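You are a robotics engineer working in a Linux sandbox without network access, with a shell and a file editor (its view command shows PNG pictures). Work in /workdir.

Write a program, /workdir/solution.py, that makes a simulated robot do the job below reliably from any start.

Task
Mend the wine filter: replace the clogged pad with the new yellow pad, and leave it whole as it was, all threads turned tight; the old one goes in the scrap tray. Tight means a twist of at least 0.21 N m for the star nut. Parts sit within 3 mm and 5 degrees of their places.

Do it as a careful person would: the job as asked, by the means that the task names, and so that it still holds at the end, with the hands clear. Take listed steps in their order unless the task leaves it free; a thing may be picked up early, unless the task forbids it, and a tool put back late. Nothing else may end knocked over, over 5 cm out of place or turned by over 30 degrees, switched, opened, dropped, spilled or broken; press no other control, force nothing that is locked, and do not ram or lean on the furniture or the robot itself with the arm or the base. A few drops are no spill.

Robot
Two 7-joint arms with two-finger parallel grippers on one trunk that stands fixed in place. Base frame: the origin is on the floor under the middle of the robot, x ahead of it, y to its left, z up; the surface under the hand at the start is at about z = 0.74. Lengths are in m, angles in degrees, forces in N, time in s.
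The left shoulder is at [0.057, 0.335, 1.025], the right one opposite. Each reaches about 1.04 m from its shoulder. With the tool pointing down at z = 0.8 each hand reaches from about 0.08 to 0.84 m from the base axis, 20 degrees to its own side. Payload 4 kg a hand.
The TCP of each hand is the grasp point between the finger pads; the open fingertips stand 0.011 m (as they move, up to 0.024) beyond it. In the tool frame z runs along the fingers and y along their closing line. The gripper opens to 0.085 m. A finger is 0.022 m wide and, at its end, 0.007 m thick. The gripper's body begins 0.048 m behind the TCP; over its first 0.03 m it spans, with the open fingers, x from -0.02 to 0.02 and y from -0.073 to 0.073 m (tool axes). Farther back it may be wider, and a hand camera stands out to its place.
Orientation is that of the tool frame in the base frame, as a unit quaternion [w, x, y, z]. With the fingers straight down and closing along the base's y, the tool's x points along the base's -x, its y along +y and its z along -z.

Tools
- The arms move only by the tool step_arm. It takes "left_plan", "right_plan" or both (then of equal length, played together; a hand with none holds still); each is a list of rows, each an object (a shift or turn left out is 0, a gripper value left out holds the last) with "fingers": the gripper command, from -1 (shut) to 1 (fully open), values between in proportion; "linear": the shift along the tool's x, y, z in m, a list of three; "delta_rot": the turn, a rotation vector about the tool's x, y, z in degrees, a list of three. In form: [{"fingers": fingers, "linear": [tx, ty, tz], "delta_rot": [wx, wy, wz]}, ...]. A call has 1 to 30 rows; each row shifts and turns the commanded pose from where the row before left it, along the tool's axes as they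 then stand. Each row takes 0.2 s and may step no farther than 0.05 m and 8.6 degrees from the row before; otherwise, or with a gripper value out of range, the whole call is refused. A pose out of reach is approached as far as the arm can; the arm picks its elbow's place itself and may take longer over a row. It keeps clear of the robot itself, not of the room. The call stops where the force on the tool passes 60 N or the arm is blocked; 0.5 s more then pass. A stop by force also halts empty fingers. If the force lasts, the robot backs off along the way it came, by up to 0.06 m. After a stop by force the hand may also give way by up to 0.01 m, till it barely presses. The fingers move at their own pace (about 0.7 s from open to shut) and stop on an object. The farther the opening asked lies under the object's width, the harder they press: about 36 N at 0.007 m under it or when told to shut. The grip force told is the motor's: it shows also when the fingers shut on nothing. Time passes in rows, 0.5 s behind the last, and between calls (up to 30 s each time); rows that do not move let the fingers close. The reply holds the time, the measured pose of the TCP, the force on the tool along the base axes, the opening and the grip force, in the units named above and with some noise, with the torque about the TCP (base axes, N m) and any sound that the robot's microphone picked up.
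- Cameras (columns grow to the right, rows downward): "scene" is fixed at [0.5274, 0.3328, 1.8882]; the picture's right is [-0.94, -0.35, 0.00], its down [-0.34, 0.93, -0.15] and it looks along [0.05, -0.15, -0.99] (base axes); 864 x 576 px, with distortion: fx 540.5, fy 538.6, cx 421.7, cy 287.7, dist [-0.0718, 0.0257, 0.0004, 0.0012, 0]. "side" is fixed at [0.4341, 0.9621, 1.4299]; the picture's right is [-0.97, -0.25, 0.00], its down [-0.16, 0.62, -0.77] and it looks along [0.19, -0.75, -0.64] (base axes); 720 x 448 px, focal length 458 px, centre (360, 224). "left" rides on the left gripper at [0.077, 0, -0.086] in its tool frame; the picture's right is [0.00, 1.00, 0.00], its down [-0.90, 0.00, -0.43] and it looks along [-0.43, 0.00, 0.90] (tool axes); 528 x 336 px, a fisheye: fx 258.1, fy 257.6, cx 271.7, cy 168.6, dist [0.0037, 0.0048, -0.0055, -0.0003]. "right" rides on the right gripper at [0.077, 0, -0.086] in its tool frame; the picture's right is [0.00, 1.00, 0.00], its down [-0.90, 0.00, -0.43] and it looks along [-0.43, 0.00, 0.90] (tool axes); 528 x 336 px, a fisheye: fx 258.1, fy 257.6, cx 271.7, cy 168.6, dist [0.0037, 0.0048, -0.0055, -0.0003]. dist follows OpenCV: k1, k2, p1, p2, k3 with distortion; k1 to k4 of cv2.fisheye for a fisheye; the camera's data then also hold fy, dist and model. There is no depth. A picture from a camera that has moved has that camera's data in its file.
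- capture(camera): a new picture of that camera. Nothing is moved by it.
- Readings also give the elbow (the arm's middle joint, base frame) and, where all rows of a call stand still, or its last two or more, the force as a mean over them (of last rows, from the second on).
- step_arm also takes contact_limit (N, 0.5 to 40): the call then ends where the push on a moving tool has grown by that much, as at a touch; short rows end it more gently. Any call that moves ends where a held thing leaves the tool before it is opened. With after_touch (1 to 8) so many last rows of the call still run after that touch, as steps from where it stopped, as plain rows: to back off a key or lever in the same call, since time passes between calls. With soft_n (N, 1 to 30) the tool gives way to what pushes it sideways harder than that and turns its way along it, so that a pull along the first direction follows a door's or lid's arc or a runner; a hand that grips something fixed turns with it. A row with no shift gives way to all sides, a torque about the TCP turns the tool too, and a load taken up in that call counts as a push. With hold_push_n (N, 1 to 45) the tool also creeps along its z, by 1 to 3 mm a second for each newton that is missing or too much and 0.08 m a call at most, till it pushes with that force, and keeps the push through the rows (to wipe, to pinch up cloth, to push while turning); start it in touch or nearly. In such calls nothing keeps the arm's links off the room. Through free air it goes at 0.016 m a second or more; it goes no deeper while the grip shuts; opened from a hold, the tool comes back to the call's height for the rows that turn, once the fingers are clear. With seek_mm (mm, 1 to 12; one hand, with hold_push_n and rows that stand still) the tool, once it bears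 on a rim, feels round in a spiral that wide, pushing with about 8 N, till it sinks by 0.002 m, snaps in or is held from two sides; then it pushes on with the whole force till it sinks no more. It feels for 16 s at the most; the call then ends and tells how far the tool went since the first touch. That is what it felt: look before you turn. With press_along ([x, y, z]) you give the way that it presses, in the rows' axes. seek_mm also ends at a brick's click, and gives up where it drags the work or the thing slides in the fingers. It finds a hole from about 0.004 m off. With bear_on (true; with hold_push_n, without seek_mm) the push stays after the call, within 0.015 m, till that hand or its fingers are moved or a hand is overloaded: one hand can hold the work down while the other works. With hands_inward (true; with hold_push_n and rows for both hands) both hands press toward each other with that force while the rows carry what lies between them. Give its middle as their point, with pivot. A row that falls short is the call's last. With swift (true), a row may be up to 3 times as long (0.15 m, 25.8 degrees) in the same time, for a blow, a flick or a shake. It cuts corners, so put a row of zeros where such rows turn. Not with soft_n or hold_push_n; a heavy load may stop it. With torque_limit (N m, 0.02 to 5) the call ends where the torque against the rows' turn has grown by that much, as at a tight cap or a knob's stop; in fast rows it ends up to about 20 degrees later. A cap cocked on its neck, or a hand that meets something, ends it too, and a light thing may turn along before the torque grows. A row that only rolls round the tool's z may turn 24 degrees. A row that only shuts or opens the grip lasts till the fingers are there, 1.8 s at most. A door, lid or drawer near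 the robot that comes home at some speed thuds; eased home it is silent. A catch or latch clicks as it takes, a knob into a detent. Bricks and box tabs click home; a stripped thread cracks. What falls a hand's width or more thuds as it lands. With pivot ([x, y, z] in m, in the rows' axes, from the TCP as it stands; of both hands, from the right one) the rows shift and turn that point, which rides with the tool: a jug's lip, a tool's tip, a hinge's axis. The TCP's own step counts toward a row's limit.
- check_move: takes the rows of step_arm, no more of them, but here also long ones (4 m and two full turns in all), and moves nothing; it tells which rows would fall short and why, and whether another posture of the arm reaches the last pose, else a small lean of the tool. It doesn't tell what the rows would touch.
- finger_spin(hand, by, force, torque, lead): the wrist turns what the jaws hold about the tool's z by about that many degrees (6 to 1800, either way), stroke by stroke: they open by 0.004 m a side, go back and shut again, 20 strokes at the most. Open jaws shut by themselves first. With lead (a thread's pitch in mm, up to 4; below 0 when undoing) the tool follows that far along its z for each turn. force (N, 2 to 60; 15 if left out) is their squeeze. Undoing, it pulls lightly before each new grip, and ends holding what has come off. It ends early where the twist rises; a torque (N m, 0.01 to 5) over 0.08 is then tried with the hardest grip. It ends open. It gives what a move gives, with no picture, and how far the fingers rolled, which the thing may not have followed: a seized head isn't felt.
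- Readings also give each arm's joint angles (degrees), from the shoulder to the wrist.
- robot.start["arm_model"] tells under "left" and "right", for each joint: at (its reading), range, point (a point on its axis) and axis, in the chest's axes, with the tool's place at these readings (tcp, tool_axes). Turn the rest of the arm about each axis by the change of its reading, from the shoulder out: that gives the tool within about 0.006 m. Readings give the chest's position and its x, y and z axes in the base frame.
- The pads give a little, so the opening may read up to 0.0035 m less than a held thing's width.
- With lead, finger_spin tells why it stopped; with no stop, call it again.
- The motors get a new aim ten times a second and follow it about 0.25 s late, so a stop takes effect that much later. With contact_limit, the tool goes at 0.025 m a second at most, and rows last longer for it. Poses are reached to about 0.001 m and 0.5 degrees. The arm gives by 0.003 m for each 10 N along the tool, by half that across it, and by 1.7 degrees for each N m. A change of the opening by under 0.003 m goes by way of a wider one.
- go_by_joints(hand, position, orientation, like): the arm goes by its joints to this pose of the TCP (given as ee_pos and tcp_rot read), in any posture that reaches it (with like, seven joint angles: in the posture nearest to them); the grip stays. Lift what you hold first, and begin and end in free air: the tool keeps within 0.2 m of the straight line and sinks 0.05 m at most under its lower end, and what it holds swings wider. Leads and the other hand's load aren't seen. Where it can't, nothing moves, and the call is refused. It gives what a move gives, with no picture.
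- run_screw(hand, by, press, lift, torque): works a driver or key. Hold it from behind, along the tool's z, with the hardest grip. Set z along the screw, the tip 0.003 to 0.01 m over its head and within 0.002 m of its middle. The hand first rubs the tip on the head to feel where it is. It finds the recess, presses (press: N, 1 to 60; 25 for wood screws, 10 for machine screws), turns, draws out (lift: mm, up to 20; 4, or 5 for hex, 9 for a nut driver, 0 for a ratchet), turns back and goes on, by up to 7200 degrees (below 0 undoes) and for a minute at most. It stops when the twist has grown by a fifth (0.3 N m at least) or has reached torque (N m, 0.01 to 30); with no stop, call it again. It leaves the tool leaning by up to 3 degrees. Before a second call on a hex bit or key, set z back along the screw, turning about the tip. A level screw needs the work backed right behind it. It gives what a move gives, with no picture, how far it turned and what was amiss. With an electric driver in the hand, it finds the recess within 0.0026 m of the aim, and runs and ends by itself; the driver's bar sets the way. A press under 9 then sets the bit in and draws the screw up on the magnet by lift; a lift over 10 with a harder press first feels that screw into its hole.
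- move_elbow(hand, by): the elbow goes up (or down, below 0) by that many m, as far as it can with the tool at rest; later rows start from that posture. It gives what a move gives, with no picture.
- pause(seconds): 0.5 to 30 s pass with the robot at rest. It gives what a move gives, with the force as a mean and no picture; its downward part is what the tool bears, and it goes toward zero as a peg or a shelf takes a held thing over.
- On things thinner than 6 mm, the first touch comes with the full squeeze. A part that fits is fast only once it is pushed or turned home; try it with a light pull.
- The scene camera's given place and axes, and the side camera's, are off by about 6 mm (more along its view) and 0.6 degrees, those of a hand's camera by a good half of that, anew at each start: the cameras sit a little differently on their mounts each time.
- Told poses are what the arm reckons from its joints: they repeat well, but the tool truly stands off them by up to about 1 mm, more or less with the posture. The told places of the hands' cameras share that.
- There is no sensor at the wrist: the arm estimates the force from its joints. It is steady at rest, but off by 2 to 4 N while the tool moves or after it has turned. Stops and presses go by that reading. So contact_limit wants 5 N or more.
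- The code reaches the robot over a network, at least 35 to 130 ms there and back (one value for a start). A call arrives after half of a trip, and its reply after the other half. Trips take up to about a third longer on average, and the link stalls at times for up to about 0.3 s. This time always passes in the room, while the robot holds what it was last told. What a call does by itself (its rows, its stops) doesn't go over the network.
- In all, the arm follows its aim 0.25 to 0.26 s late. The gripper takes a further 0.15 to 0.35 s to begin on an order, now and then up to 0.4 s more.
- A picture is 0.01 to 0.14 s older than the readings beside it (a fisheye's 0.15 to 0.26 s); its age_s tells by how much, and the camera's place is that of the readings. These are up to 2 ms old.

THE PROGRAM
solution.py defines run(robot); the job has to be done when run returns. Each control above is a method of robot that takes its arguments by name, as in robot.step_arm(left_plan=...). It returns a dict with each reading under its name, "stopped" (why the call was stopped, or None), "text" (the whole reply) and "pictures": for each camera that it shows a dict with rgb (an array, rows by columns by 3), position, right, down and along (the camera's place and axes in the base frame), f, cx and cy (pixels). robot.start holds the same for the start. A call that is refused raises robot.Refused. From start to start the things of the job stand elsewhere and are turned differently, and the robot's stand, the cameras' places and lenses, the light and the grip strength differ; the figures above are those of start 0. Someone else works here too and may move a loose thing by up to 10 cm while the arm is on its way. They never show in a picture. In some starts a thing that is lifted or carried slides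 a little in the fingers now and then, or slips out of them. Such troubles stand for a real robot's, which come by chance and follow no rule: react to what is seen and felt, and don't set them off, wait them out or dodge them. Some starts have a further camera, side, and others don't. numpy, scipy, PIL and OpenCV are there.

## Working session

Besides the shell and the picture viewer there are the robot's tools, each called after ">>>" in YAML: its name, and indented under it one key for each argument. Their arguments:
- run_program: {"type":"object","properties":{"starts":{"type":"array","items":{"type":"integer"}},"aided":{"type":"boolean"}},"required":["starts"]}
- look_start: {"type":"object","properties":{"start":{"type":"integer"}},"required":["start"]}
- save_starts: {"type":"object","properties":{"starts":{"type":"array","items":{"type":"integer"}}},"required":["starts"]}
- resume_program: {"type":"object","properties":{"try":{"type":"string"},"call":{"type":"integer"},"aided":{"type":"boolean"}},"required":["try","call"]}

Start 0 reads:
time: 0.0
left_ee_pos: [0.4448, 0.3115, 1.1044]
left_tcp_rot: [0.0, 0.001, 1.0, 0.0]
left_force: [0.0, 0.0, 0.0]
left_wrist_torque: [0.0, 0.0, 0.0]
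left_grip_width: 0.0851
left_finger_force: 0.0
left_joint angles: [-31.6, 14.2, -44.8, 83.7, 10.0, 86.2, 167.1]
left_elbow: [0.1399, 0.388, 1.434]
right_ee_pos: [0.4434, -0.1221, 1.0725]
right_tcp_rot: [0.0, 0.0, 1.0, 0.0]
right_force: [0.0, 0.0, 0.0]
right_wrist_torque: [0.0, 0.0, 0.0]
right_grip_width: 0.0851
right_finger_force: 0.2
right_joint angles: [9.0, 19.6, -28.1, 80.1, 9.2, 82.5, 143.1]
right_elbow: [0.1981, -0.3141, 1.422]
chest position: [-0.0, 0.0, 1.0248]
chest axes: [[1.0, 0.0, 0.0], [0.0, 1.0, 0.0], [0.0, 0.0, 1.0]]
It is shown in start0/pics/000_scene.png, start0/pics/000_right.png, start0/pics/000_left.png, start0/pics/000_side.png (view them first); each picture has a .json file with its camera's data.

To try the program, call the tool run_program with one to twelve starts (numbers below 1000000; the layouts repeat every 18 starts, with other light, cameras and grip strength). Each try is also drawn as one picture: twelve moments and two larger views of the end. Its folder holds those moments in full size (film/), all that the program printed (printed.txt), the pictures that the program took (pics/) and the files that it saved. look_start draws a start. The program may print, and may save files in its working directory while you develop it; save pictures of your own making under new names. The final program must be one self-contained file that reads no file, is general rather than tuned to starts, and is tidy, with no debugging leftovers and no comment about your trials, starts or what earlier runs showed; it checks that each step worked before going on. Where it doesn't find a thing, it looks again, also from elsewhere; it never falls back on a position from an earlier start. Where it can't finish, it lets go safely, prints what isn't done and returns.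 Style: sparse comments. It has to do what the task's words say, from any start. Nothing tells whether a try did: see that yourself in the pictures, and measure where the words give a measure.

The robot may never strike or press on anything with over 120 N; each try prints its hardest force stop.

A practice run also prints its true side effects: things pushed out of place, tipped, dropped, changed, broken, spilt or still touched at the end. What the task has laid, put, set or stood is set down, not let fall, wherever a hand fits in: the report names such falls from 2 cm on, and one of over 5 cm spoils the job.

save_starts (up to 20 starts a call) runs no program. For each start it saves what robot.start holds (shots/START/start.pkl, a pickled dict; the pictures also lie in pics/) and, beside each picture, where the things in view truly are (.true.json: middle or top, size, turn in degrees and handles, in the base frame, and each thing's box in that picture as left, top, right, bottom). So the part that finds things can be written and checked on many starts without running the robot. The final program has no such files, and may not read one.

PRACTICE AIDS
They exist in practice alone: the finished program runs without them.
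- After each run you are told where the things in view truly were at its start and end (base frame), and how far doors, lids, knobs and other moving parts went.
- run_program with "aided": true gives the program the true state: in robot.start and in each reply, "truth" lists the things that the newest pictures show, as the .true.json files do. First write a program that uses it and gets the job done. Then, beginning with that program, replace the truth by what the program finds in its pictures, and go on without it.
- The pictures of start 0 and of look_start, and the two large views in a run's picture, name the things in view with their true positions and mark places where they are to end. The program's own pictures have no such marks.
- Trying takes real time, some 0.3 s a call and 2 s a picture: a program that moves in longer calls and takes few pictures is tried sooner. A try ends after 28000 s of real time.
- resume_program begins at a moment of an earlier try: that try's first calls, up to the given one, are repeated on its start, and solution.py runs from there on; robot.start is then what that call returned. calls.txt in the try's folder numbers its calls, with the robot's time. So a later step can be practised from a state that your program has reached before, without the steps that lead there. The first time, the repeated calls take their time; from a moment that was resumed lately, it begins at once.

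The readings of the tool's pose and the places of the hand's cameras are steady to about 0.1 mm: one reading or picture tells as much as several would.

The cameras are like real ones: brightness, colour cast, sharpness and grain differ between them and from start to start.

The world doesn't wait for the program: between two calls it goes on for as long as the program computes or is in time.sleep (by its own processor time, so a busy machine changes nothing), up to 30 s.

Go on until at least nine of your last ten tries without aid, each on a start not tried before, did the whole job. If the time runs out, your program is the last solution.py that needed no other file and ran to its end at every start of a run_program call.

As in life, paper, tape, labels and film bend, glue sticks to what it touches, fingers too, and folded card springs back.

```bash
cd /workdir; ls -laR . | head -50; cat start0/pics/*.json; nproc; free -g; python3 -c "import cv2, numpy, scipy; print(cv2.__version__, numpy.__version__, scipy.__version__)"; python3 --version; pip list 2>/dev/null
```

```text
.:
total 16
drwxr-xr-x  4 agent agent 4096 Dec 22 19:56 .
drwxr-xr-x 22 root  root  4096 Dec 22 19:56 ..
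drwxr-xr-x  2 agent agent 4096 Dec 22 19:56 pics
drwxr-xr-x  3 agent agent 4096 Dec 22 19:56 start0

./pics:
total 8
drwxr-xr-x 2 agent agent 4096 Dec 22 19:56 .
drwxr-xr-x 4 agent agent 4096 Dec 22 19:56 ..

./start0:
total 12
drwxr-xr-x 3 agent agent 4096 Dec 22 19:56 .
drwxr-xr-x 4 agent agent 4096 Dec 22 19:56 ..
drwxr-xr-x 2 agent agent 4096 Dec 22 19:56 pics

./start0/pics:
total 1724
drwxr-xr-x 2 agent agent   4096 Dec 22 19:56 .
drwxr-xr-x 3 agent agent   4096 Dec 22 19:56 ..
-rw-r--r-- 1 agent agent    265 Jan  1  1970 000_left.json
-rw-r--r-- 1 agent agent 232999 Jan  1  1970 000_left.png
-rw-r--r-- 1 agent agent    271 Jan  1  1970 000_right.json
-rw-r--r-- 1 agent agent 215619 Jan  1  1970 000_right.png
-rw-r--r-- 1 agent agent    276 Jan  1  1970 000_scene.json
-rw-r--r-- 1 agent agent 756293 Jan  1  1970 000_scene.png
-rw-r--r-- 1 agent agent    198 Jan  1  1970 000_side.json
-rw-r--r-- 1 agent agent 529277 Jan  1  1970 000_side.png
{"position": [0.368, 0.312, 1.19], "right": [0.0014, 1.0, 0.001], "down": [0.902, -0.0016, 0.4317], "along": [0.4317, 0.0004, -0.902], "f": 258.1, "cx": 271.7, "cy": 168.6, "fy": 257.6, "dist": [0.0037, 0.0048, -0.0055, -0.0003], "model": "fisheye", "age_s": 0.239}{"position": [0.3668, -0.121, 1.1581], "right": [0.0005, 1.0, 0.0003], "down": [0.9021, -0.0006, 0.4315], "along": [0.4315, 0.0001, -0.9021], "f": 258.1, "cx": 271.7, "cy": 168.6, "fy": 257.6, "dist": [0.0037, 0.0048, -0.0055, -0.0003], "model": "fisheye", "age_s": 0.24}{"position": [0.5274, 0.3328, 1.8882], "right": [-0.9381, -0.3464, 0.0], "down": [-0.3422, 0.9268, -0.155], "along": [0.0537, -0.1454, -0.9879], "f": 540.5, "cx": 421.7, "cy": 287.7, "fy": 538.6, "dist": [-0.0718, 0.0257, 0.0004, 0.0012, 0], "model": "radial", "age_s": 0.026}{"position": [0.4341, 0.9621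, 1.4299], "right": [-0.968, -0.2509, 0.0], "down": [-0.1597, 0.6161, -0.7713], "along": [0.1935, -0.7466, -0.6364], "f": 457.6, "cx": 360.0, "cy": 224.0, "age_s": 0.046}2
               total        used        free      shared  buff/cache   available
Mem:               3           0           3           0           0           3
Swap:              0           0           0
4.12.0 2.3.5 1.16.1
Python 3.13.15
```

View /workdir/start0/pics/000_scene.png

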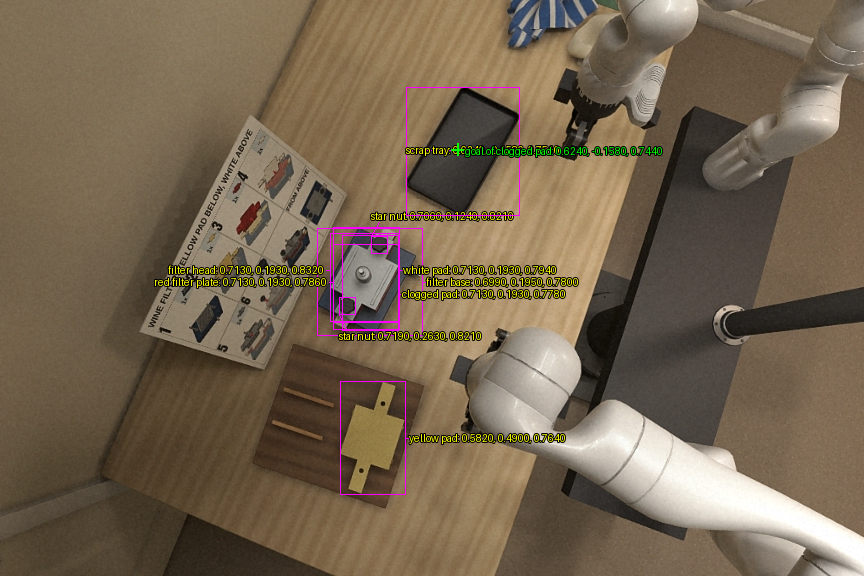

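View /workdir/start0/pics/000_side.png

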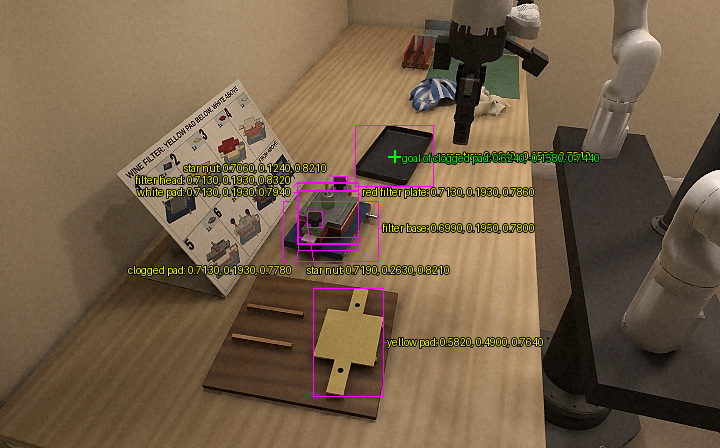

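View /workdir/start0/pics/000_right.png

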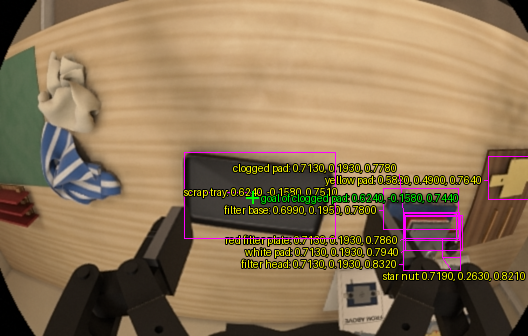

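View /workdir/start0/pics/000_left.png

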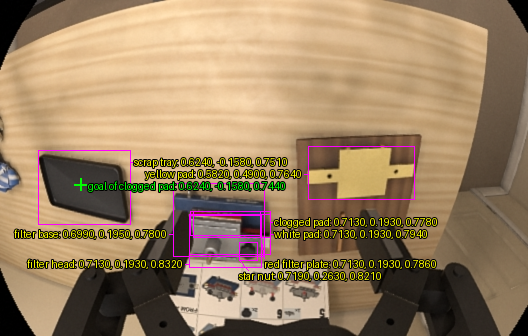

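>>> save_starts:
  starts: [0,1,2,3,4,5,6,7,8,9,10,11,12,13,14,15,16,17]

```text
shots/0: start.pkl, pics/000_scene.true.json, pics/000_right.true.json, pics/000_left.true.json, pics/000_side.true.json
shots/1: start.pkl, pics/000_scene.true.json, pics/000_right.true.json, pics/000_left.true.json, pics/000_side.true.json
shots/2: start.pkl, pics/000_scene.true.json, pics/000_right.true.json, pics/000_left.true.json, pics/000_side.true.json
shots/3: start.pkl, pics/000_scene.true.json, pics/000_right.true.json, pics/000_left.true.json, pics/000_side.true.json
shots/4: start.pkl, pics/000_scene.true.json, pics/000_right.true.json, pics/000_left.true.json, pics/000_side.true.json
shots/5: start.pkl, pics/000_scene.true.json, pics/000_right.true.json, pics/000_left.true.json, pics/000_side.true.json
shots/6: start.pkl, pics/000_scene.true.json, pics/000_right.true.json, pics/000_left.true.json, pics/000_side.true.json
shots/7: start.pkl, pics/000_scene.true.json, pics/000_right.true.json, pics/000_left.true.json, pics/000_side.true.json
shots/8: start.pkl, pics/000_scene.true.json, pics/000_right.true.json, pics/000_left.true.json, pics/000_side.true.json
shots/9: start.pkl, pics/000_scene.true.json, pics/000_right.true.json, pics/000_left.true.json, pics/000_side.true.json
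shots/10: start.pkl, pics/000_scene.true.json, pics/000_right.true.json, pics/000_left.true.json, pics/000_side.true.json
shots/11: start.pkl, pics/000_scene.true.json, pics/000_right.true.json, pics/000_left.true.json, pics/000_side.true.json
shots/12: start.pkl, pics/000_scene.true.json, pics/000_right.true.json, pics/000_left.true.json, pics/000_side.true.json
shots/13: start.pkl, pics/000_scene.true.json, pics/000_right.true.json, pics/000_left.true.json, pics/000_side.true.json
shots/14: start.pkl, pics/000_scene.true.json, pics/000_right.true.json, pics/000_left.true.json, pics/000_side.true.json
shots/15: start.pkl, pics/000_scene.true.json, pics/000_right.true.json, pics/000_left.true.json, pics/000_side.true.json
shots/16: start.pkl, pics/000_scene.true.json, pics/000_right.true.json, pics/000_left.true.json, pics/000_side.true.json
shots/17: start.pkl, pics/000_scene.true.json, pics/000_right.true.json, pics/000_left.true.json, pics/000_side.true.json
```

```bash
cd /workdir; ls shots/0 shots/0/pics; cat shots/0/pics/000_scene.true.json; echo; python3 -c "
import pickle
d=pickle.load(open('shots/0/start.pkl','rb'))
for k,v in d.items():
    if k=='pictures':
        for c,p in v.items(): print(c,{a:(b if a!='rgb' else b.shape) for a,b in p.items()})
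    else: print(k,repr(v))
"
```

```text
shots/0:
pics
start.pkl

shots/0/pics:
000_left.json
000_left.png
000_left.true.json
000_right.json
000_right.png
000_right.true.json
000_scene.json
000_scene.png
000_scene.true.json
000_side.json
000_side.png
000_side.true.json
{"time_s": 0.0, "things": [{"name": "filter base", "centre": [0.699, 0.195, 0.78], "size": [0.19, 0.167, 0.08], "yaw": -96.0, "tilt": 0, "foot_top_z": [0.74, 0.82], "box": [317, 228, 422, 335]}, {"name": "yellow pad", "centre": [0.582, 0.49, 0.764], "size": [0.224, 0.104, 0.004], "yaw": -87.0, "tilt": 0, "foot_top_z": [0.762, 0.766], "box": [340, 381, 405, 494]}, {"name": "red filter plate", "centre": [0.713, 0.193, 0.786], "size": [0.184, 0.104, 0.012], "yaw": -96.0, "tilt": 0, "foot_top_z": [0.78, 0.792], "box": [333, 244, 399, 322]}, {"name": "white pad", "centre": [0.713, 0.193, 0.794], "size": [0.224, 0.104, 0.004], "yaw": -96.0, "tilt": 0, "foot_top_z": [0.792, 0.796], "box": [333, 227, 399, 329]}, {"name": "filter head", "centre": [0.713, 0.193, 0.832], "size": [0.184, 0.104, 0.073], "yaw": -96.0, "tilt": 0, "foot_top_z": [0.796, 0.869], "box": [330, 233, 399, 321]}, {"name": "star nut", "centre": [0.719, 0.263, 0.821], "size": [0.033, 0.029, 0.026], "yaw": -96.0, "tilt": 0, "foot_top_z": [0.808, 0.834], "box": [339, 297, 355, 314]}, {"name": "star nut", "centre": [0.706, 0.124, 0.821], "size": [0.033, 0.029, 0.026], "yaw": -96.0, "tilt": 0, "foot_top_z": [0.808, 0.834], "box": [371, 236, 387, 253]}, {"name": "clogged pad", "centre": [0.713, 0.193, 0.778], "size": [0.224, 0.104, 0.004], "yaw": -96.0, "tilt": 0, "foot_top_z": [0.776, 0.78], "box": [342, 235, 398, 330]}, {"name": "scrap", "top": [0.624, -0.158, 0.744], "size": [0.264, 0.144], "yaw": -98.0}, {"name": "scrap tray", "centre": [0.624, -0.158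, 0.751], "size": [0.27, 0.15, 0.022], "yaw": -98.0, "tilt": 0, "foot_top_z": [0.74, 0.762], "box": [406, 87, 519, 215]}]}
stopped None
text 'time: 0.0\nleft_ee_pos: [0.4448, 0.3115, 1.1044]\nleft_tcp_rot: [0.0, 0.001, 1.0, 0.0]\nleft_force: [0.0, 0.0, 0.0]\nleft_wrist_torque: [0.0, 0.0, 0.0]\nleft_grip_width: 0.0851\nleft_finger_force: 0.0\nleft_joint angles: [-31.6, 14.2, -44.8, 83.7, 10.0, 86.2, 167.1]\nleft_elbow: [0.1399, 0.388, 1.434]\nright_ee_pos: [0.4434, -0.1221, 1.0725]\nright_tcp_rot: [0.0, 0.0, 1.0, 0.0]\nright_force: [0.0, 0.0, 0.0]\nright_wrist_torque: [0.0, 0.0, 0.0]\nright_grip_width: 0.0851\nright_finger_force: 0.2\nright_joint angles: [9.0, 19.6, -28.1, 80.1, 9.2, 82.5, 143.1]\nright_elbow: [0.1981, -0.3141, 1.422]\nchest position: [-0.0, 0.0, 1.0248]\nchest axes: [[1.0, 0.0, 0.0], [0.0, 1.0, 0.0], [0.0, 0.0, 1.0]]'
time 0.0
left_ee_pos [0.4448, 0.3115, 1.1044]
left_tcp_rot [0.0, 0.001, 1.0, 0.0]
left_force [0.0, 0.0, 0.0]
left_wrist_torque [0.0, 0.0, 0.0]
left_grip_width 0.0851
left_finger_force 0.0
left_joint angles [-31.6, 14.2, -44.8, 83.7, 10.0, 86.2, 167.1]
left_elbow [0.1399, 0.388, 1.434]
right_ee_pos [0.4434, -0.1221, 1.0725]
right_tcp_rot [0.0, 0.0, 1.0, 0.0]
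right_force [0.0, 0.0, 0.0]
right_wrist_torque [0.0, 0.0, 0.0]
right_grip_width 0.0851
right_finger_force 0.2
right_joint angles [9.0, 19.6, -28.1, 80.1, 9.2, 82.5, 143.1]
right_elbow [0.1981, -0.3141, 1.422]
chest position [-0.0, 0.0, 1.0248]
chest axes [[1.0, 0.0, 0.0], [0.0, 1.0, 0.0], [0.0, 0.0, 1.0]]
scene {'position': array([0.5274, 0.3328, 1.8882]), 'right': array([-0.9381, -0.3464,  0.    ]), 'down': array([-0.3422,  0.9268, -0.155 ]), 'along': array([ 0.0537, -0.1454, -0.9879]), 'f': 540.5, 'cx': 421.7, 'cy': 287.7, 'fy': 538.6, 'dist': array([-0.0718,  0.0257,  0.0004,  0.0012,  0.    ]), 'model': 'radial', 'age_s': 0.026, 'rgb': (576, 864, 3)}
right {'position': array([ 0.3668, -0.121 ,  1.1581]), 'right': array([5.e-04, 1.e+00, 3.e-04]), 'down': array([ 9.021e-01, -6.000e-04,  4.315e-01]), 'along': array([ 4.315e-01,  1.000e-04, -9.021e-01]), 'f': 258.1, 'cx': 271.7, 'cy': 168.6, 'fy': 257.6, 'dist': array([ 0.0037,  0.0048, -0.0055, -0.0003]), 'model': 'fisheye', 'age_s': 0.24, 'rgb': (336, 528, 3)}
left {'position': array([0.368, 0.312, 1.19 ]), 'right': array([0.0014, 1.    , 0.001 ]), 'down': array([ 0.902 , -0.0016,  0.4317]), 'along': array([ 4.317e-01,  4.000e-04, -9.020e-01]), 'f': 258.1, 'cx': 271.7, 'cy': 168.6, 'fy': 257.6, 'dist': array([ 0.0037,  0.0048, -0.0055, -0.0003]), 'model': 'fisheye', 'age_s': 0.239, 'rgb': (336, 528, 3)}
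side {'position': array([0.4341, 0.9621, 1.4299]), 'right': array([-0.968 , -0.2509,  0.    ]), 'down': array([-0.1597,  0.6161, -0.7713]), 'along': array([ 0.1935, -0.7466, -0.6364]), 'f': 457.6, 'cx': 360.0, 'cy': 224.0, 'age_s': 0.046, 'rgb': (448, 720, 3)}
arm_model {'left': {'at': [-31.64, 14.2, -44.8, 83.69, 10.01, 86.18, 167.14], 'range': [[-175.0, 175.0], [-126.0, 126.0], [-175.0, 175.0], [2.0, 145.0], [-175.0, 175.0], [-117.0, 117.0], [-175.0, 175.0]], 'point': [[0.06, 0.33, -0.1284], [0.0572, 0.3346, 0.0], [0.0978, 0.3671, 0.2039], [0.1404, 0.388, 0.409], [0.3418, 0.3353, 0.3962], [0.4447, 0.3115, 0.3892], [0.4447, 0.3114, 0.2217]], 'axis': [[0.0, 0.0, -1.0], [-0.5246, 0.8513, 0.0], [0.2089, 0.1287, 0.9694], [0.2093, 0.9624, -0.1729], [0.9725, -0.2234, -0.0665], [0.2239, 0.9746, 0.0005], [0.0002, 0.0004, -1.0]], 'slides': [False, False, False, False, False, False, False], 'tcp': [0.4448, 0.3115, 0.0797], 'tool_axes': [[-1.0, 0.0014, -0.0002], [0.0014, 1.0, 0.0004], [0.0002, 0.0004, -1.0]]}, 'right': {'at': [8.96, 19.64, -28.09, 80.14, 9.18, 82.48, 143.13], 'range': [[-175.0, 175.0], [-126.0, 126.0], [-175.0, 175.0], [2.0, 145.0], [-175.0, 175.0], [-117.0, 117.0], [-175.0, 175.0]], 'point': [[0.06, -0.33, -0.1284], [0.0608, -0.3353, 0.0], [0.1317, -0.3306, 0.1981], [0.1979, -0.3145, 0.3973], [0.3595, -0.1854, 0.371], [0.4435, -0.1223, 0.3572], [0.4434, -0.1221, 0.1897]], 'axis': [[0.0, 0.0, 1.0], [-0.1557, 0.9878, 0.0], [-0.332, -0.0523, -0.9418], [-0.5754, 0.8024, 0.1582], [-0.7933, -0.5946, 0.1309], [-0.5998, 0.8002, 0.0], [0.0, 0.0, 1.0]], 'slides': [False, False, False, False, False, False, False], 'tcp': [0.4434, -0.1221, 0.0477], 'tool_axes': [[-1.0, 0.0002, 0.0], [0.0002, 1.0, 0.0], [0.0, 0.0, -1.0]]}}
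```

```bash
cd /workdir; python3 -c "
import pickle,json,numpy as np,cv2
ims=[]
for s in range(18):
    d=pickle.load(open(f'shots/{s}/start.pkl','rb'))
    print(s,list(d['pictures']),d['left_ee_pos'],d['right_ee_pos'],d['chest position'], d['pictures']['scene']['position'])
    im=d['pictures']['scene']['rgb'][:,:,::-1].copy()
    cv2.putText(im,str(s),(10,40),0,1.3,(0,255,0),2)
    ims.append(cv2.resize(im,(648,432),interpolation=cv2.INTER_AREA))
for k in range(2):
    cv2.imwrite(f'pics/ov{k}.png',np.vstack([np.hstack(ims[k*9+3*i:k*9+3*i+3]) for i in range(3)]))
"
```

```text
0 ['scene', 'right', 'left', 'side'] [0.4448, 0.3115, 1.1044] [0.4434, -0.1221, 1.0725] [-0.0, 0.0, 1.0248] [0.5274 0.3328 1.8882]
1 ['scene', 'right', 'left', 'side'] [0.4853, 0.2441, 1.0726] [0.496, -0.2243, 1.0554] [0.0001, 0.0, 1.0248] [ 0.3906 -0.6931  1.4271]
2 ['scene', 'right', 'left', 'side'] [0.4079, 0.2119, 1.1465] [0.3712, -0.0619, 1.1326] [0.0001, -0.0001, 1.0249] [0.1975 0.8795 1.473 ]
3 ['scene', 'right', 'left', 'side'] [0.4982, 0.2171, 1.0561] [0.4504, -0.0926, 1.0593] [0.0001, -0.0, 1.0249] [ 0.401  -0.4539  1.6428]
4 ['scene', 'right', 'left', 'side'] [0.5034, 0.3765, 1.0511] [0.4473, -0.1067, 1.0795] [0.0001, 0.0001, 1.0247] [0.8742 0.7132 1.6326]
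5 ['scene', 'right', 'left', 'side'] [0.4888, 0.2361, 1.0458] [0.4443, -0.1182, 1.1065] [0.0002, -0.0001, 1.0248] [0.184  0.7425 1.5298]
6 ['scene', 'right', 'left', 'side'] [0.4763, 0.264, 1.0869] [0.4233, -0.1793, 1.1259] [-0.0001, 0.0, 1.0249] [0.9114 0.5515 1.6721]
7 ['scene', 'right', 'left', 'side'] [0.426, 0.1743, 1.0745] [0.4339, -0.1527, 1.1462] [0.0001, -0.0, 1.0249] [0.2302 0.6834 1.6174]
8 ['scene', 'right', 'left', 'side'] [0.474, 0.2655, 1.0778] [0.4389, -0.1348, 1.047] [-0.0001, 0.0001, 1.0249] [ 0.4319 -0.5142  1.6192]
9 ['scene', 'right', 'left', 'side'] [0.4481, 0.3075, 1.1133] [0.4503, -0.0904, 1.0789] [-0.0001, -0.0001, 1.0248] [ 0.3868 -0.4831  1.583 ]
10 ['scene', 'right', 'left', 'side'] [0.4773, 0.2603, 1.0507] [0.4351, -0.1495, 1.1444] [0.0001, -0.0001, 1.0248] [0.7407 0.0669 1.8922]
11 ['scene', 'right', 'left', 'side'] [0.4423, 0.3166, 1.098] [0.4441, -0.1196, 1.0862] [-0.0001, 0.0001, 1.0247] [ 0.0092 -1.068   1.9847]
12 ['scene', 'right', 'left', 'side'] [0.4069, 0.2141, 1.1027] [0.4449, -0.1164, 1.1055] [0.0001, -0.0, 1.0247] [-0.0108  0.6829  1.9709]
13 ['scene', 'right', 'left', 'side'] [0.4799, 0.2554, 1.0612] [0.4532, -0.0767, 1.0511] [0.0001, 0.0001, 1.0248] [0.4579 0.7364 1.6577]
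14 ['scene', 'right', 'left', 'side'] [0.4815, 0.2518, 1.053] [0.439, -0.1381, 1.0559] [-0.0001, -0.0, 1.0247] [0.2969 0.7642 1.5899]
15 ['scene', 'right', 'left', 'side'] [0.4747, 0.3821, 1.1098] [0.4454, -0.1151, 1.0584] [-0.0002, -0.0002, 1.0248] [0.4424 0.8088 1.6437]
16 ['scene', 'right', 'left', 'side'] [0.4571, 0.2933, 1.1175] [0.4474, -0.1064, 1.0817] [0.0001, 0.0001, 1.0249] [0.5328 0.2356 1.9027]
17 ['scene', 'right', 'left', 'side'] [0.4569, 0.2948, 1.0502] [0.4319, -0.1588, 1.1425] [0.0001, -0.0001, 1.0247] [ 0.0073 -0.8538  1.662 ]
```

View /workdir/pics/ov0.png

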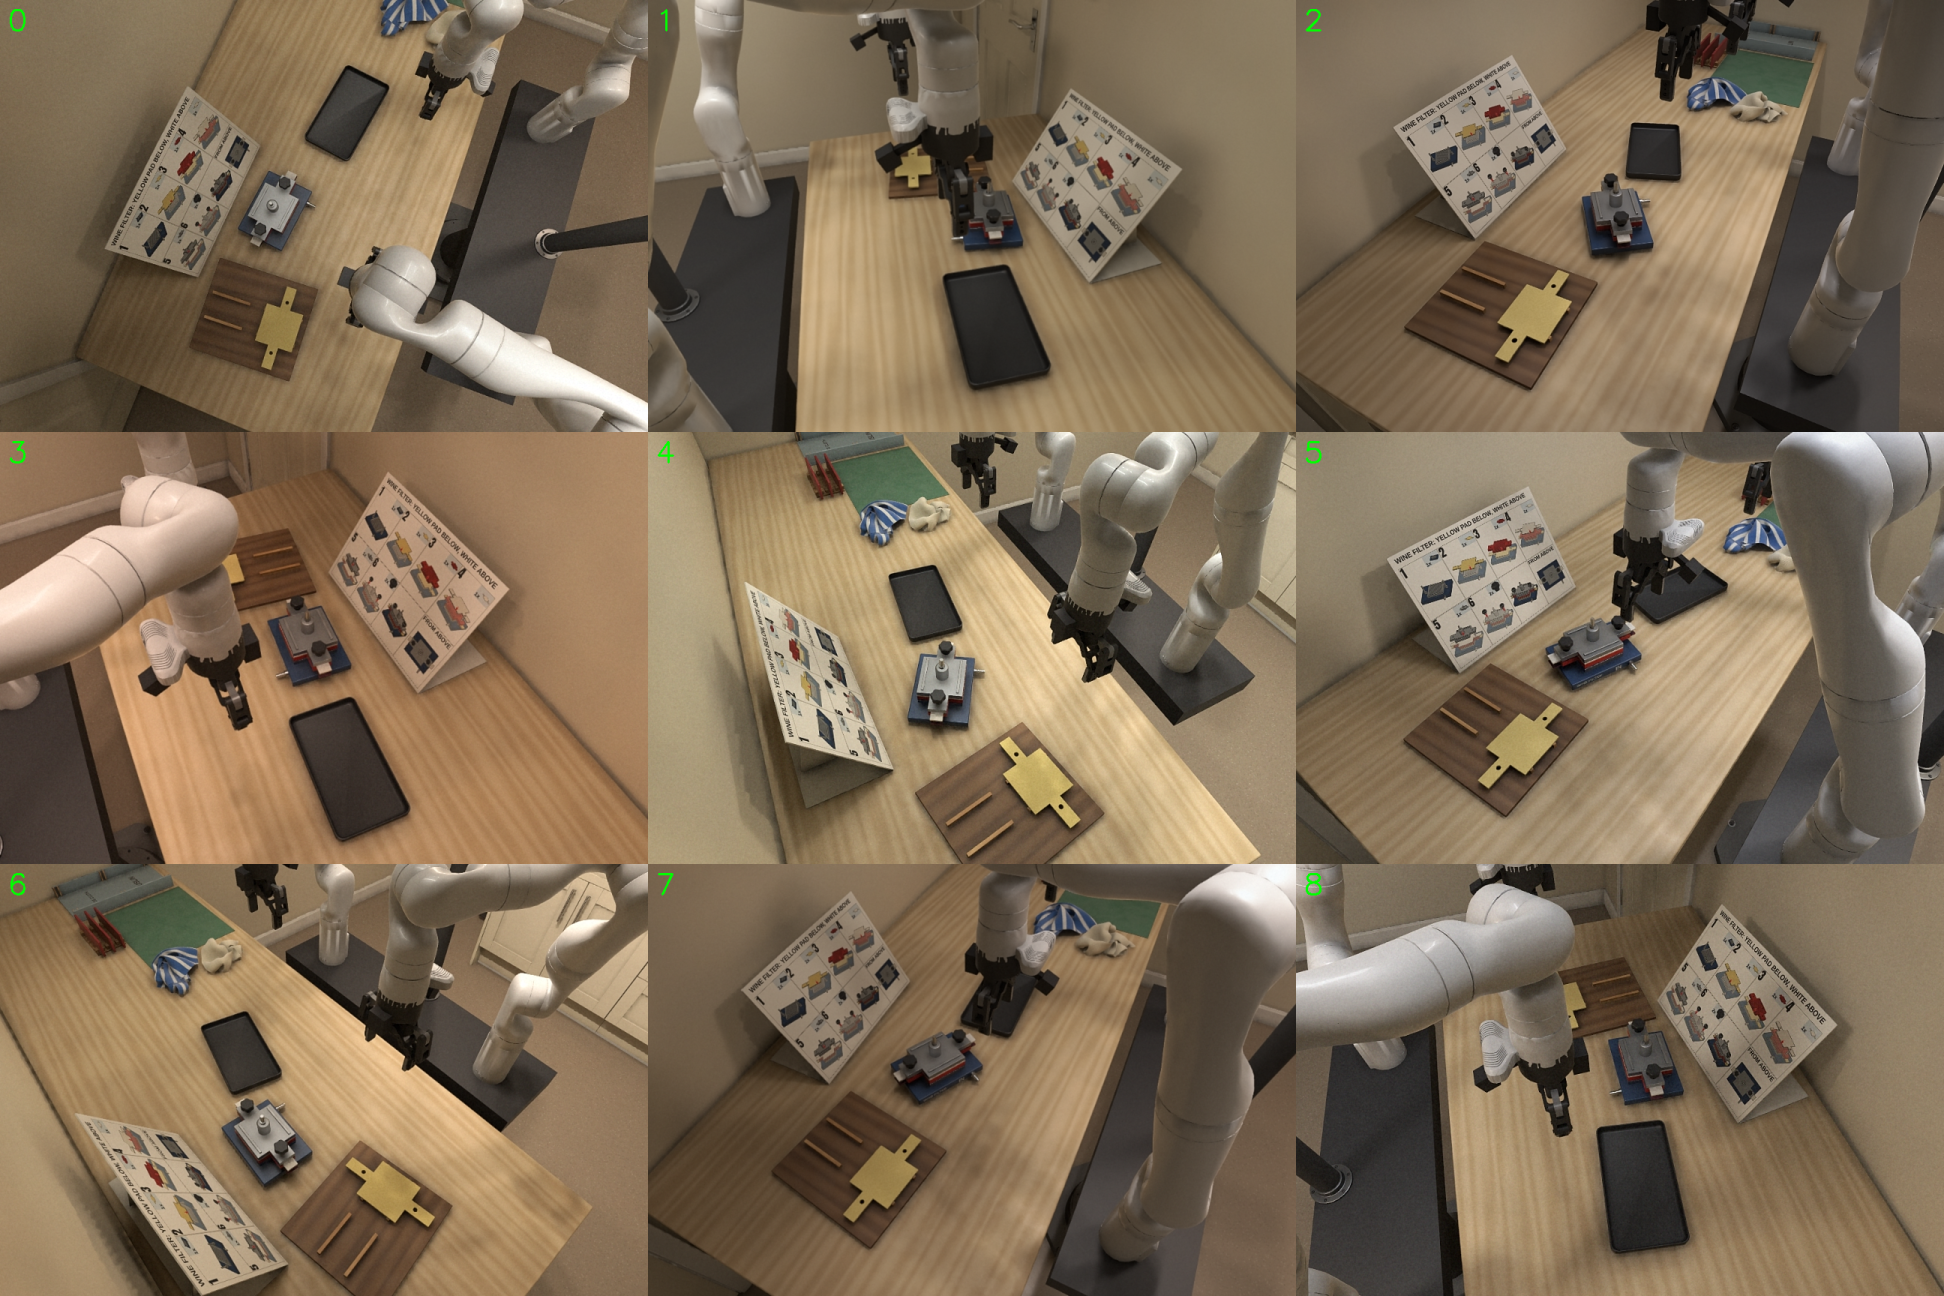

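View /workdir/pics/ov1.png

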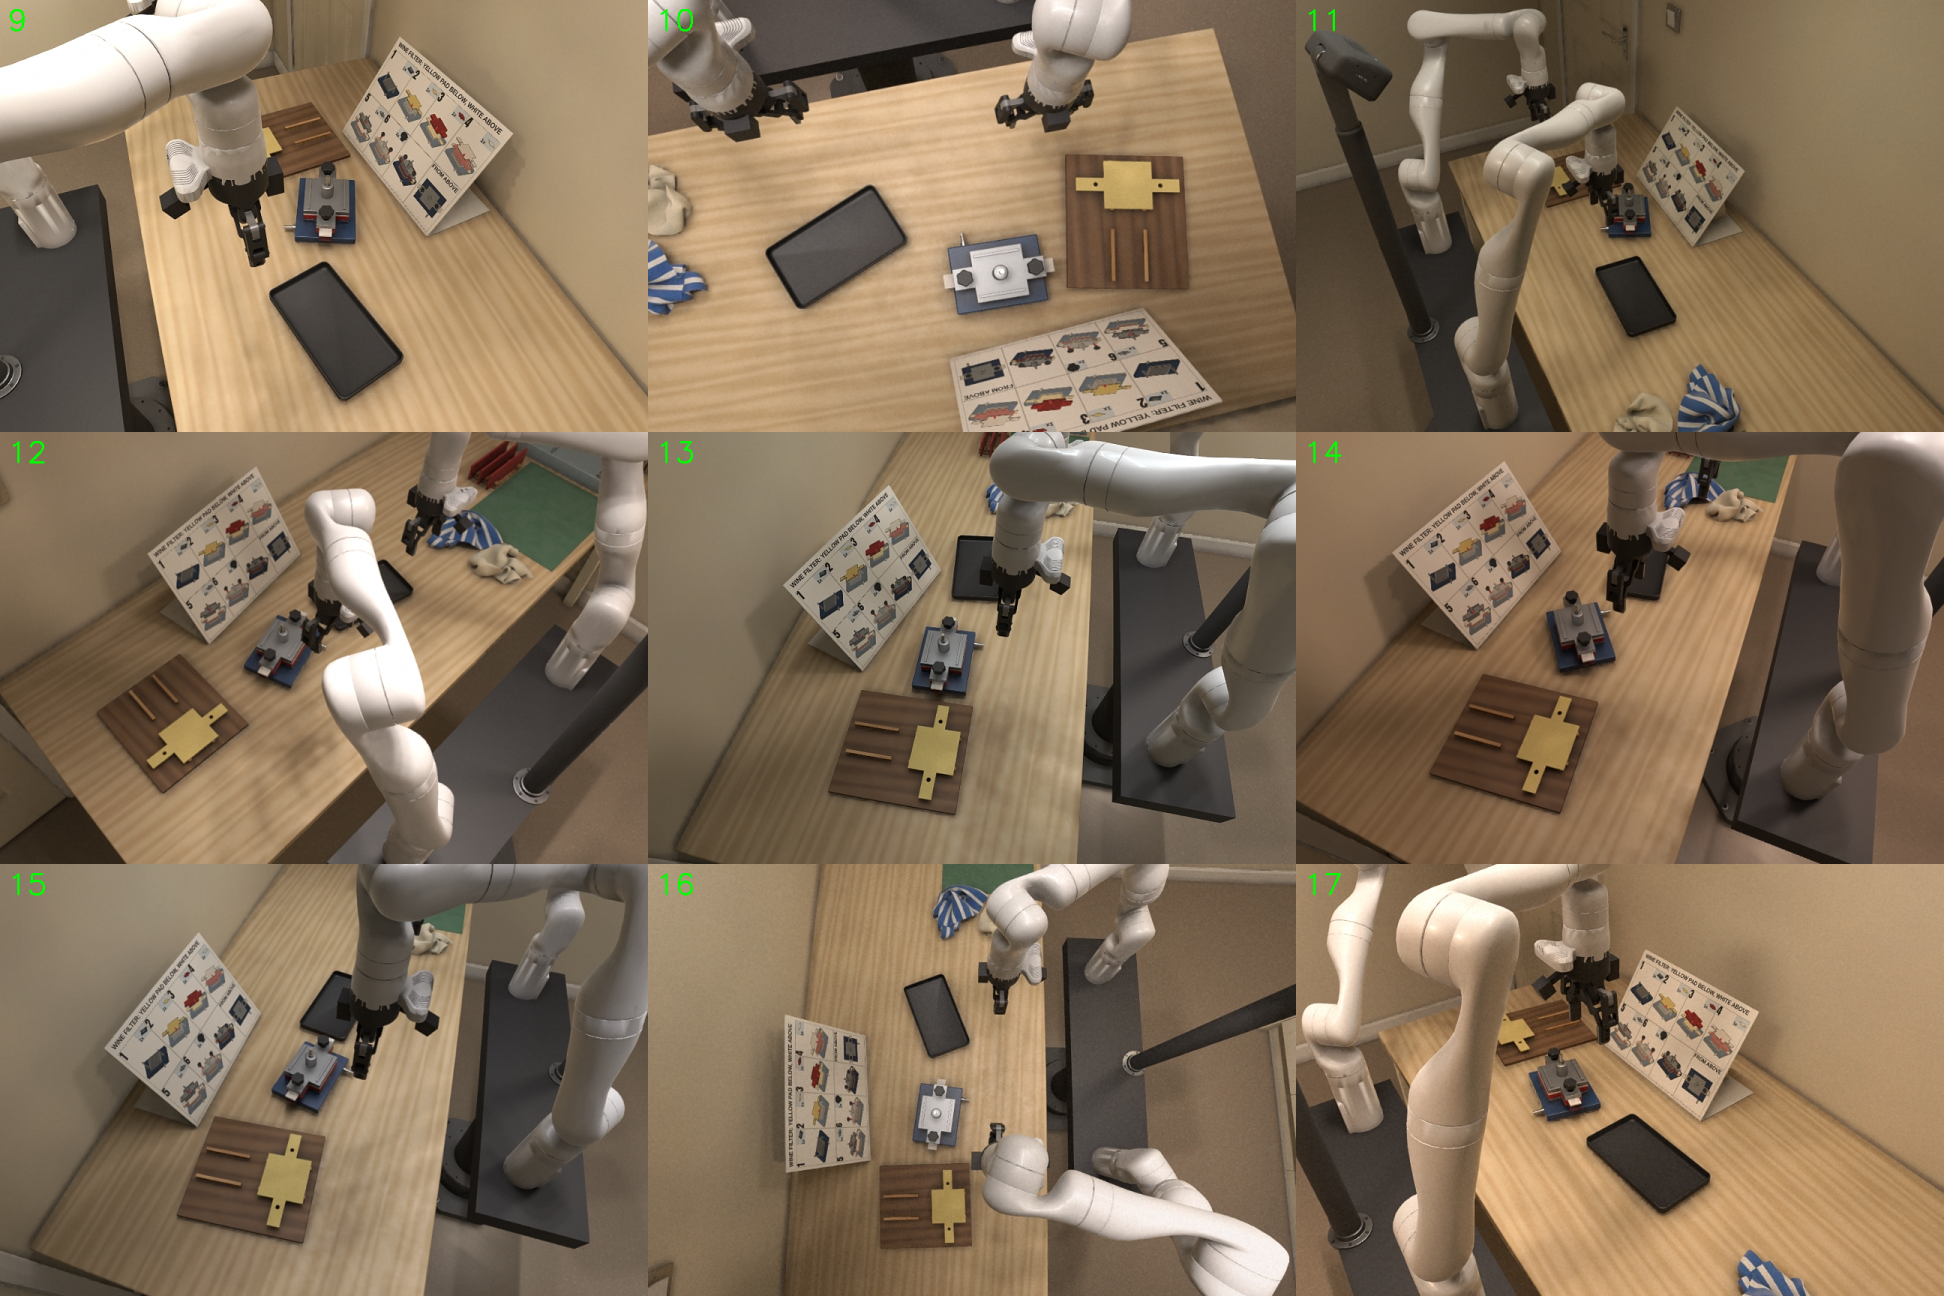

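```bash
cd /workdir; python3 -c "
import json,glob
for s in range(18):
    T={}
    for f in glob.glob(f'shots/{s}/pics/*.true.json'):
        for t in json.load(open(f))['things']:
            T[(t['name'],tuple(t.get('centre',t.get('top'))))]=t
    print('--',s)
    print('; '.join(f\"{k[0]} {list(k[1])} {t['size']} {t['yaw']}\" for k,t in sorted(T.items()) if k[0]!='scrap' and (s<4 or k[0] in('filter base','filter head','yellow pad','scrap tray'))))
"
```

```text
-- 0
clogged pad [0.713, 0.193, 0.778] [0.224, 0.104, 0.004] -96.0; filter base [0.699, 0.195, 0.78] [0.19, 0.167, 0.08] -96.0; filter head [0.713, 0.193, 0.832] [0.184, 0.104, 0.073] -96.0; red filter plate [0.713, 0.193, 0.786] [0.184, 0.104, 0.012] -96.0; scrap tray [0.624, -0.158, 0.751] [0.27, 0.15, 0.022] -98.0; star nut [0.706, 0.124, 0.821] [0.033, 0.029, 0.026] -96.0; star nut [0.719, 0.263, 0.821] [0.033, 0.029, 0.026] -96.0; white pad [0.713, 0.193, 0.794] [0.224, 0.104, 0.004] -96.0; yellow pad [0.582, 0.49, 0.764] [0.224, 0.104, 0.004] -87.0
-- 1
clogged pad [0.655, 0.091, 0.778] [0.224, 0.104, 0.004] -99.0; filter base [0.642, 0.093, 0.78] [0.19, 0.167, 0.08] -99.0; filter head [0.655, 0.091, 0.832] [0.184, 0.104, 0.073] -99.0; pad board [0.588, 0.374, 0.751] [0.26, 0.29, 0.022] -99.0; red filter plate [0.655, 0.091, 0.786] [0.184, 0.104, 0.012] -99.0; scrap tray [0.571, -0.205, 0.751] [0.27, 0.15, 0.022] -92.0; star nut [0.645, 0.022, 0.821] [0.033, 0.029, 0.026] -99.0; star nut [0.666, 0.161, 0.821] [0.033, 0.029, 0.026] -99.0; white pad [0.655, 0.091, 0.794] [0.224, 0.104, 0.004] -99.0; yellow pad [0.513, 0.385, 0.764] [0.224, 0.104, 0.004] -99.0
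-- 2
clogged pad [0.537, 0.174, 0.778] [0.224, 0.104, 0.004] -55.0; filter base [0.526, 0.166, 0.78] [0.19, 0.167, 0.08] -55.0; filter head [0.537, 0.174, 0.832] [0.184, 0.104, 0.073] -55.0; red filter plate [0.537, 0.174, 0.786] [0.184, 0.104, 0.012] -55.0; scrap tray [0.572, -0.155, 0.751] [0.27, 0.15, 0.022] -69.0; star nut [0.497, 0.231, 0.821] [0.033, 0.029, 0.026] -55.0; star nut [0.578, 0.117, 0.821] [0.033, 0.029, 0.026] -55.0; white pad [0.537, 0.174, 0.794] [0.224, 0.104, 0.004] -55.0; yellow pad [0.558, 0.487, 0.764] [0.224, 0.104, 0.004] -89.0
-- 3
clogged pad [0.693, 0.148, 0.778] [0.224, 0.104, 0.004] -97.0; filter base [0.68, 0.15, 0.78] [0.19, 0.167, 0.08] -97.0; filter head [0.693, 0.148, 0.832] [0.184, 0.104, 0.073] -97.0; pad board [0.668, 0.446, 0.751] [0.26, 0.29, 0.022] -99.0; red filter plate [0.693, 0.148, 0.786] [0.184, 0.104, 0.012] -97.0; scrap tray [0.628, -0.151, 0.751] [0.27, 0.15, 0.022] -95.0; star nut [0.685, 0.078, 0.821] [0.033, 0.029, 0.026] -97.0; star nut [0.701, 0.218, 0.821] [0.033, 0.029, 0.026] -97.0; white pad [0.693, 0.148, 0.794] [0.224, 0.104, 0.004] -97.0; yellow pad [0.594, 0.457, 0.764] [0.224, 0.104, 0.004] -99.0
-- 4
filter base [0.645, 0.164, 0.78] [0.19, 0.167, 0.08] -121.0; filter head [0.657, 0.157, 0.832] [0.184, 0.104, 0.073] -121.0; scrap tray [0.584, -0.141, 0.751] [0.27, 0.15, 0.022] -97.0; yellow pad [0.575, 0.457, 0.764] [0.224, 0.104, 0.004] -80.0
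-- 5
filter base [0.644, 0.177, 0.78] [0.19, 0.167, 0.08] -112.0; filter head [0.656, 0.172, 0.832] [0.184, 0.104, 0.073] -112.0; scrap tray [0.625, -0.166, 0.751] [0.27, 0.15, 0.022] -108.0; yellow pad [0.609, 0.46, 0.764] [0.224, 0.104, 0.004] -87.0
-- 6
filter base [0.657, 0.109, 0.78] [0.19, 0.167, 0.08] -93.0; filter head [0.671, 0.108, 0.832] [0.184, 0.104, 0.073] -93.0; scrap tray [0.554, -0.174, 0.751] [0.27, 0.15, 0.022] -104.0; yellow pad [0.541, 0.392, 0.764] [0.224, 0.104, 0.004] -81.0
-- 7
filter base [0.583, 0.125, 0.78] [0.19, 0.167, 0.08] -119.0; filter head [0.595, 0.118, 0.832] [0.184, 0.104, 0.073] -119.0; scrap tray [0.549, -0.188, 0.751] [0.27, 0.15, 0.022] -87.0; yellow pad [0.55, 0.433, 0.764] [0.224, 0.104, 0.004] -98.0
-- 8
filter base [0.657, 0.109, 0.78] [0.19, 0.167, 0.08] -94.0; filter head [0.67, 0.108, 0.832] [0.184, 0.104, 0.073] -94.0; scrap tray [0.57, -0.172, 0.751] [0.27, 0.15, 0.022] -98.0; yellow pad [0.527, 0.379, 0.764] [0.224, 0.104, 0.004] -87.0
-- 9
filter base [0.672, 0.172, 0.78] [0.19, 0.167, 0.08] -113.0; filter head [0.684, 0.167, 0.832] [0.184, 0.104, 0.073] -113.0; scrap tray [0.584, -0.122, 0.751] [0.27, 0.15, 0.022] -77.0; yellow pad [0.593, 0.443, 0.764] [0.224, 0.104, 0.004] -86.0
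-- 10
filter base [0.693, 0.165, 0.78] [0.19, 0.167, 0.08] -93.0; filter head [0.706, 0.165, 0.832] [0.184, 0.104, 0.073] -93.0; scrap tray [0.581, -0.154, 0.751] [0.27, 0.15, 0.022] -69.0; yellow pad [0.578, 0.477, 0.764] [0.224, 0.104, 0.004] -102.0
-- 11
filter base [0.663, 0.169, 0.78] [0.19, 0.167, 0.08] -115.0; filter head [0.675, 0.164, 0.832] [0.184, 0.104, 0.073] -115.0; scrap tray [0.531, -0.149, 0.751] [0.27, 0.15, 0.022] -94.0; yellow pad [0.519, 0.47, 0.764] [0.224, 0.104, 0.004] -91.0
-- 12
filter base [0.616, 0.153, 0.78] [0.19, 0.167, 0.08] -71.0; filter head [0.629, 0.158, 0.832] [0.184, 0.104, 0.073] -71.0; scrap tray [0.616, -0.141, 0.751] [0.27, 0.15, 0.022] -102.0; yellow pad [0.602, 0.496, 0.764] [0.224, 0.104, 0.004] -91.0
-- 13
filter base [0.615, 0.199, 0.78] [0.19, 0.167, 0.08] -86.0; filter head [0.628, 0.2, 0.832] [0.184, 0.104, 0.073] -86.0; scrap tray [0.607, -0.16, 0.751] [0.27, 0.15, 0.022] -82.0; yellow pad [0.592, 0.45, 0.764] [0.224, 0.104, 0.004] -87.0
-- 14
filter base [0.629, 0.163, 0.78] [0.19, 0.167, 0.08] -52.0; filter head [0.64, 0.171, 0.832] [0.184, 0.104, 0.073] -52.0; scrap tray [0.593, -0.147, 0.751] [0.27, 0.15, 0.022] -79.0; yellow pad [0.572, 0.464, 0.764] [0.224, 0.104, 0.004] -83.0
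-- 15
filter base [0.614, 0.218, 0.78] [0.19, 0.167, 0.08] -101.0; filter head [0.627, 0.215, 0.832] [0.184, 0.104, 0.073] -101.0; scrap tray [0.625, -0.074, 0.751] [0.27, 0.15, 0.022] -99.0; yellow pad [0.598, 0.515, 0.764] [0.224, 0.104, 0.004] -85.0
-- 16
filter base [0.596, 0.187, 0.78] [0.19, 0.167, 0.08] -96.0; filter head [0.61, 0.186, 0.832] [0.184, 0.104, 0.073] -96.0; scrap tray [0.625, -0.152, 0.751] [0.27, 0.15, 0.022] -68.0; yellow pad [0.569, 0.474, 0.764] [0.224, 0.104, 0.004] -87.0
-- 17
filter base [0.514, 0.14, 0.78] [0.19, 0.167, 0.08] -103.0; filter head [0.527, 0.137, 0.832] [0.184, 0.104, 0.073] -103.0; scrap tray [0.556, -0.183, 0.751] [0.27, 0.15, 0.022] -86.0; yellow pad [0.536, 0.455, 0.764] [0.224, 0.104, 0.004] -97.0
```

```bash
cd /workdir; cat > zoom.py <<'E'
import pickle,json,numpy as np,cv2
out=[]
for s,c in [(2,'scene'),(5,'scene'),(8,'scene'),(9,'scene'),(10,'scene'),(3,'scene')]:
    d=pickle.load(open(f'shots/{s}/start.pkl','rb'))
    im=d['pictures'][c]['rgb'][:,:,::-1]
    t=[t for t in json.load(open(f'shots/{s}/pics/000_{c}.true.json'))['things'] if t['name']=='filter base'][0]
    b=t['box'];cx=(b[0]+b[2])//2;cy=(b[1]+b[3])//2-5
    out.append(cv2.resize(im[cy-80:cy+80,cx-80:cx+80],None,fx=4,fy=4,interpolation=cv2.INTER_CUBIC))
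cv2.imwrite('pics/z1.png',np.vstack([np.hstack(out[:3]),np.hstack(out[3:])]))
d=pickle.load(open(f'shots/5/start.pkl','rb'))
im=d['pictures']['scene']['rgb'][:,:,::-1]
cv2.imwrite('pics/z2.png',cv2.resize(im[60:330,110:390],None,fx=4,fy=4,interpolation=cv2.INTER_CUBIC))
E
python3 zoom.py
```

```text
(no output)
```

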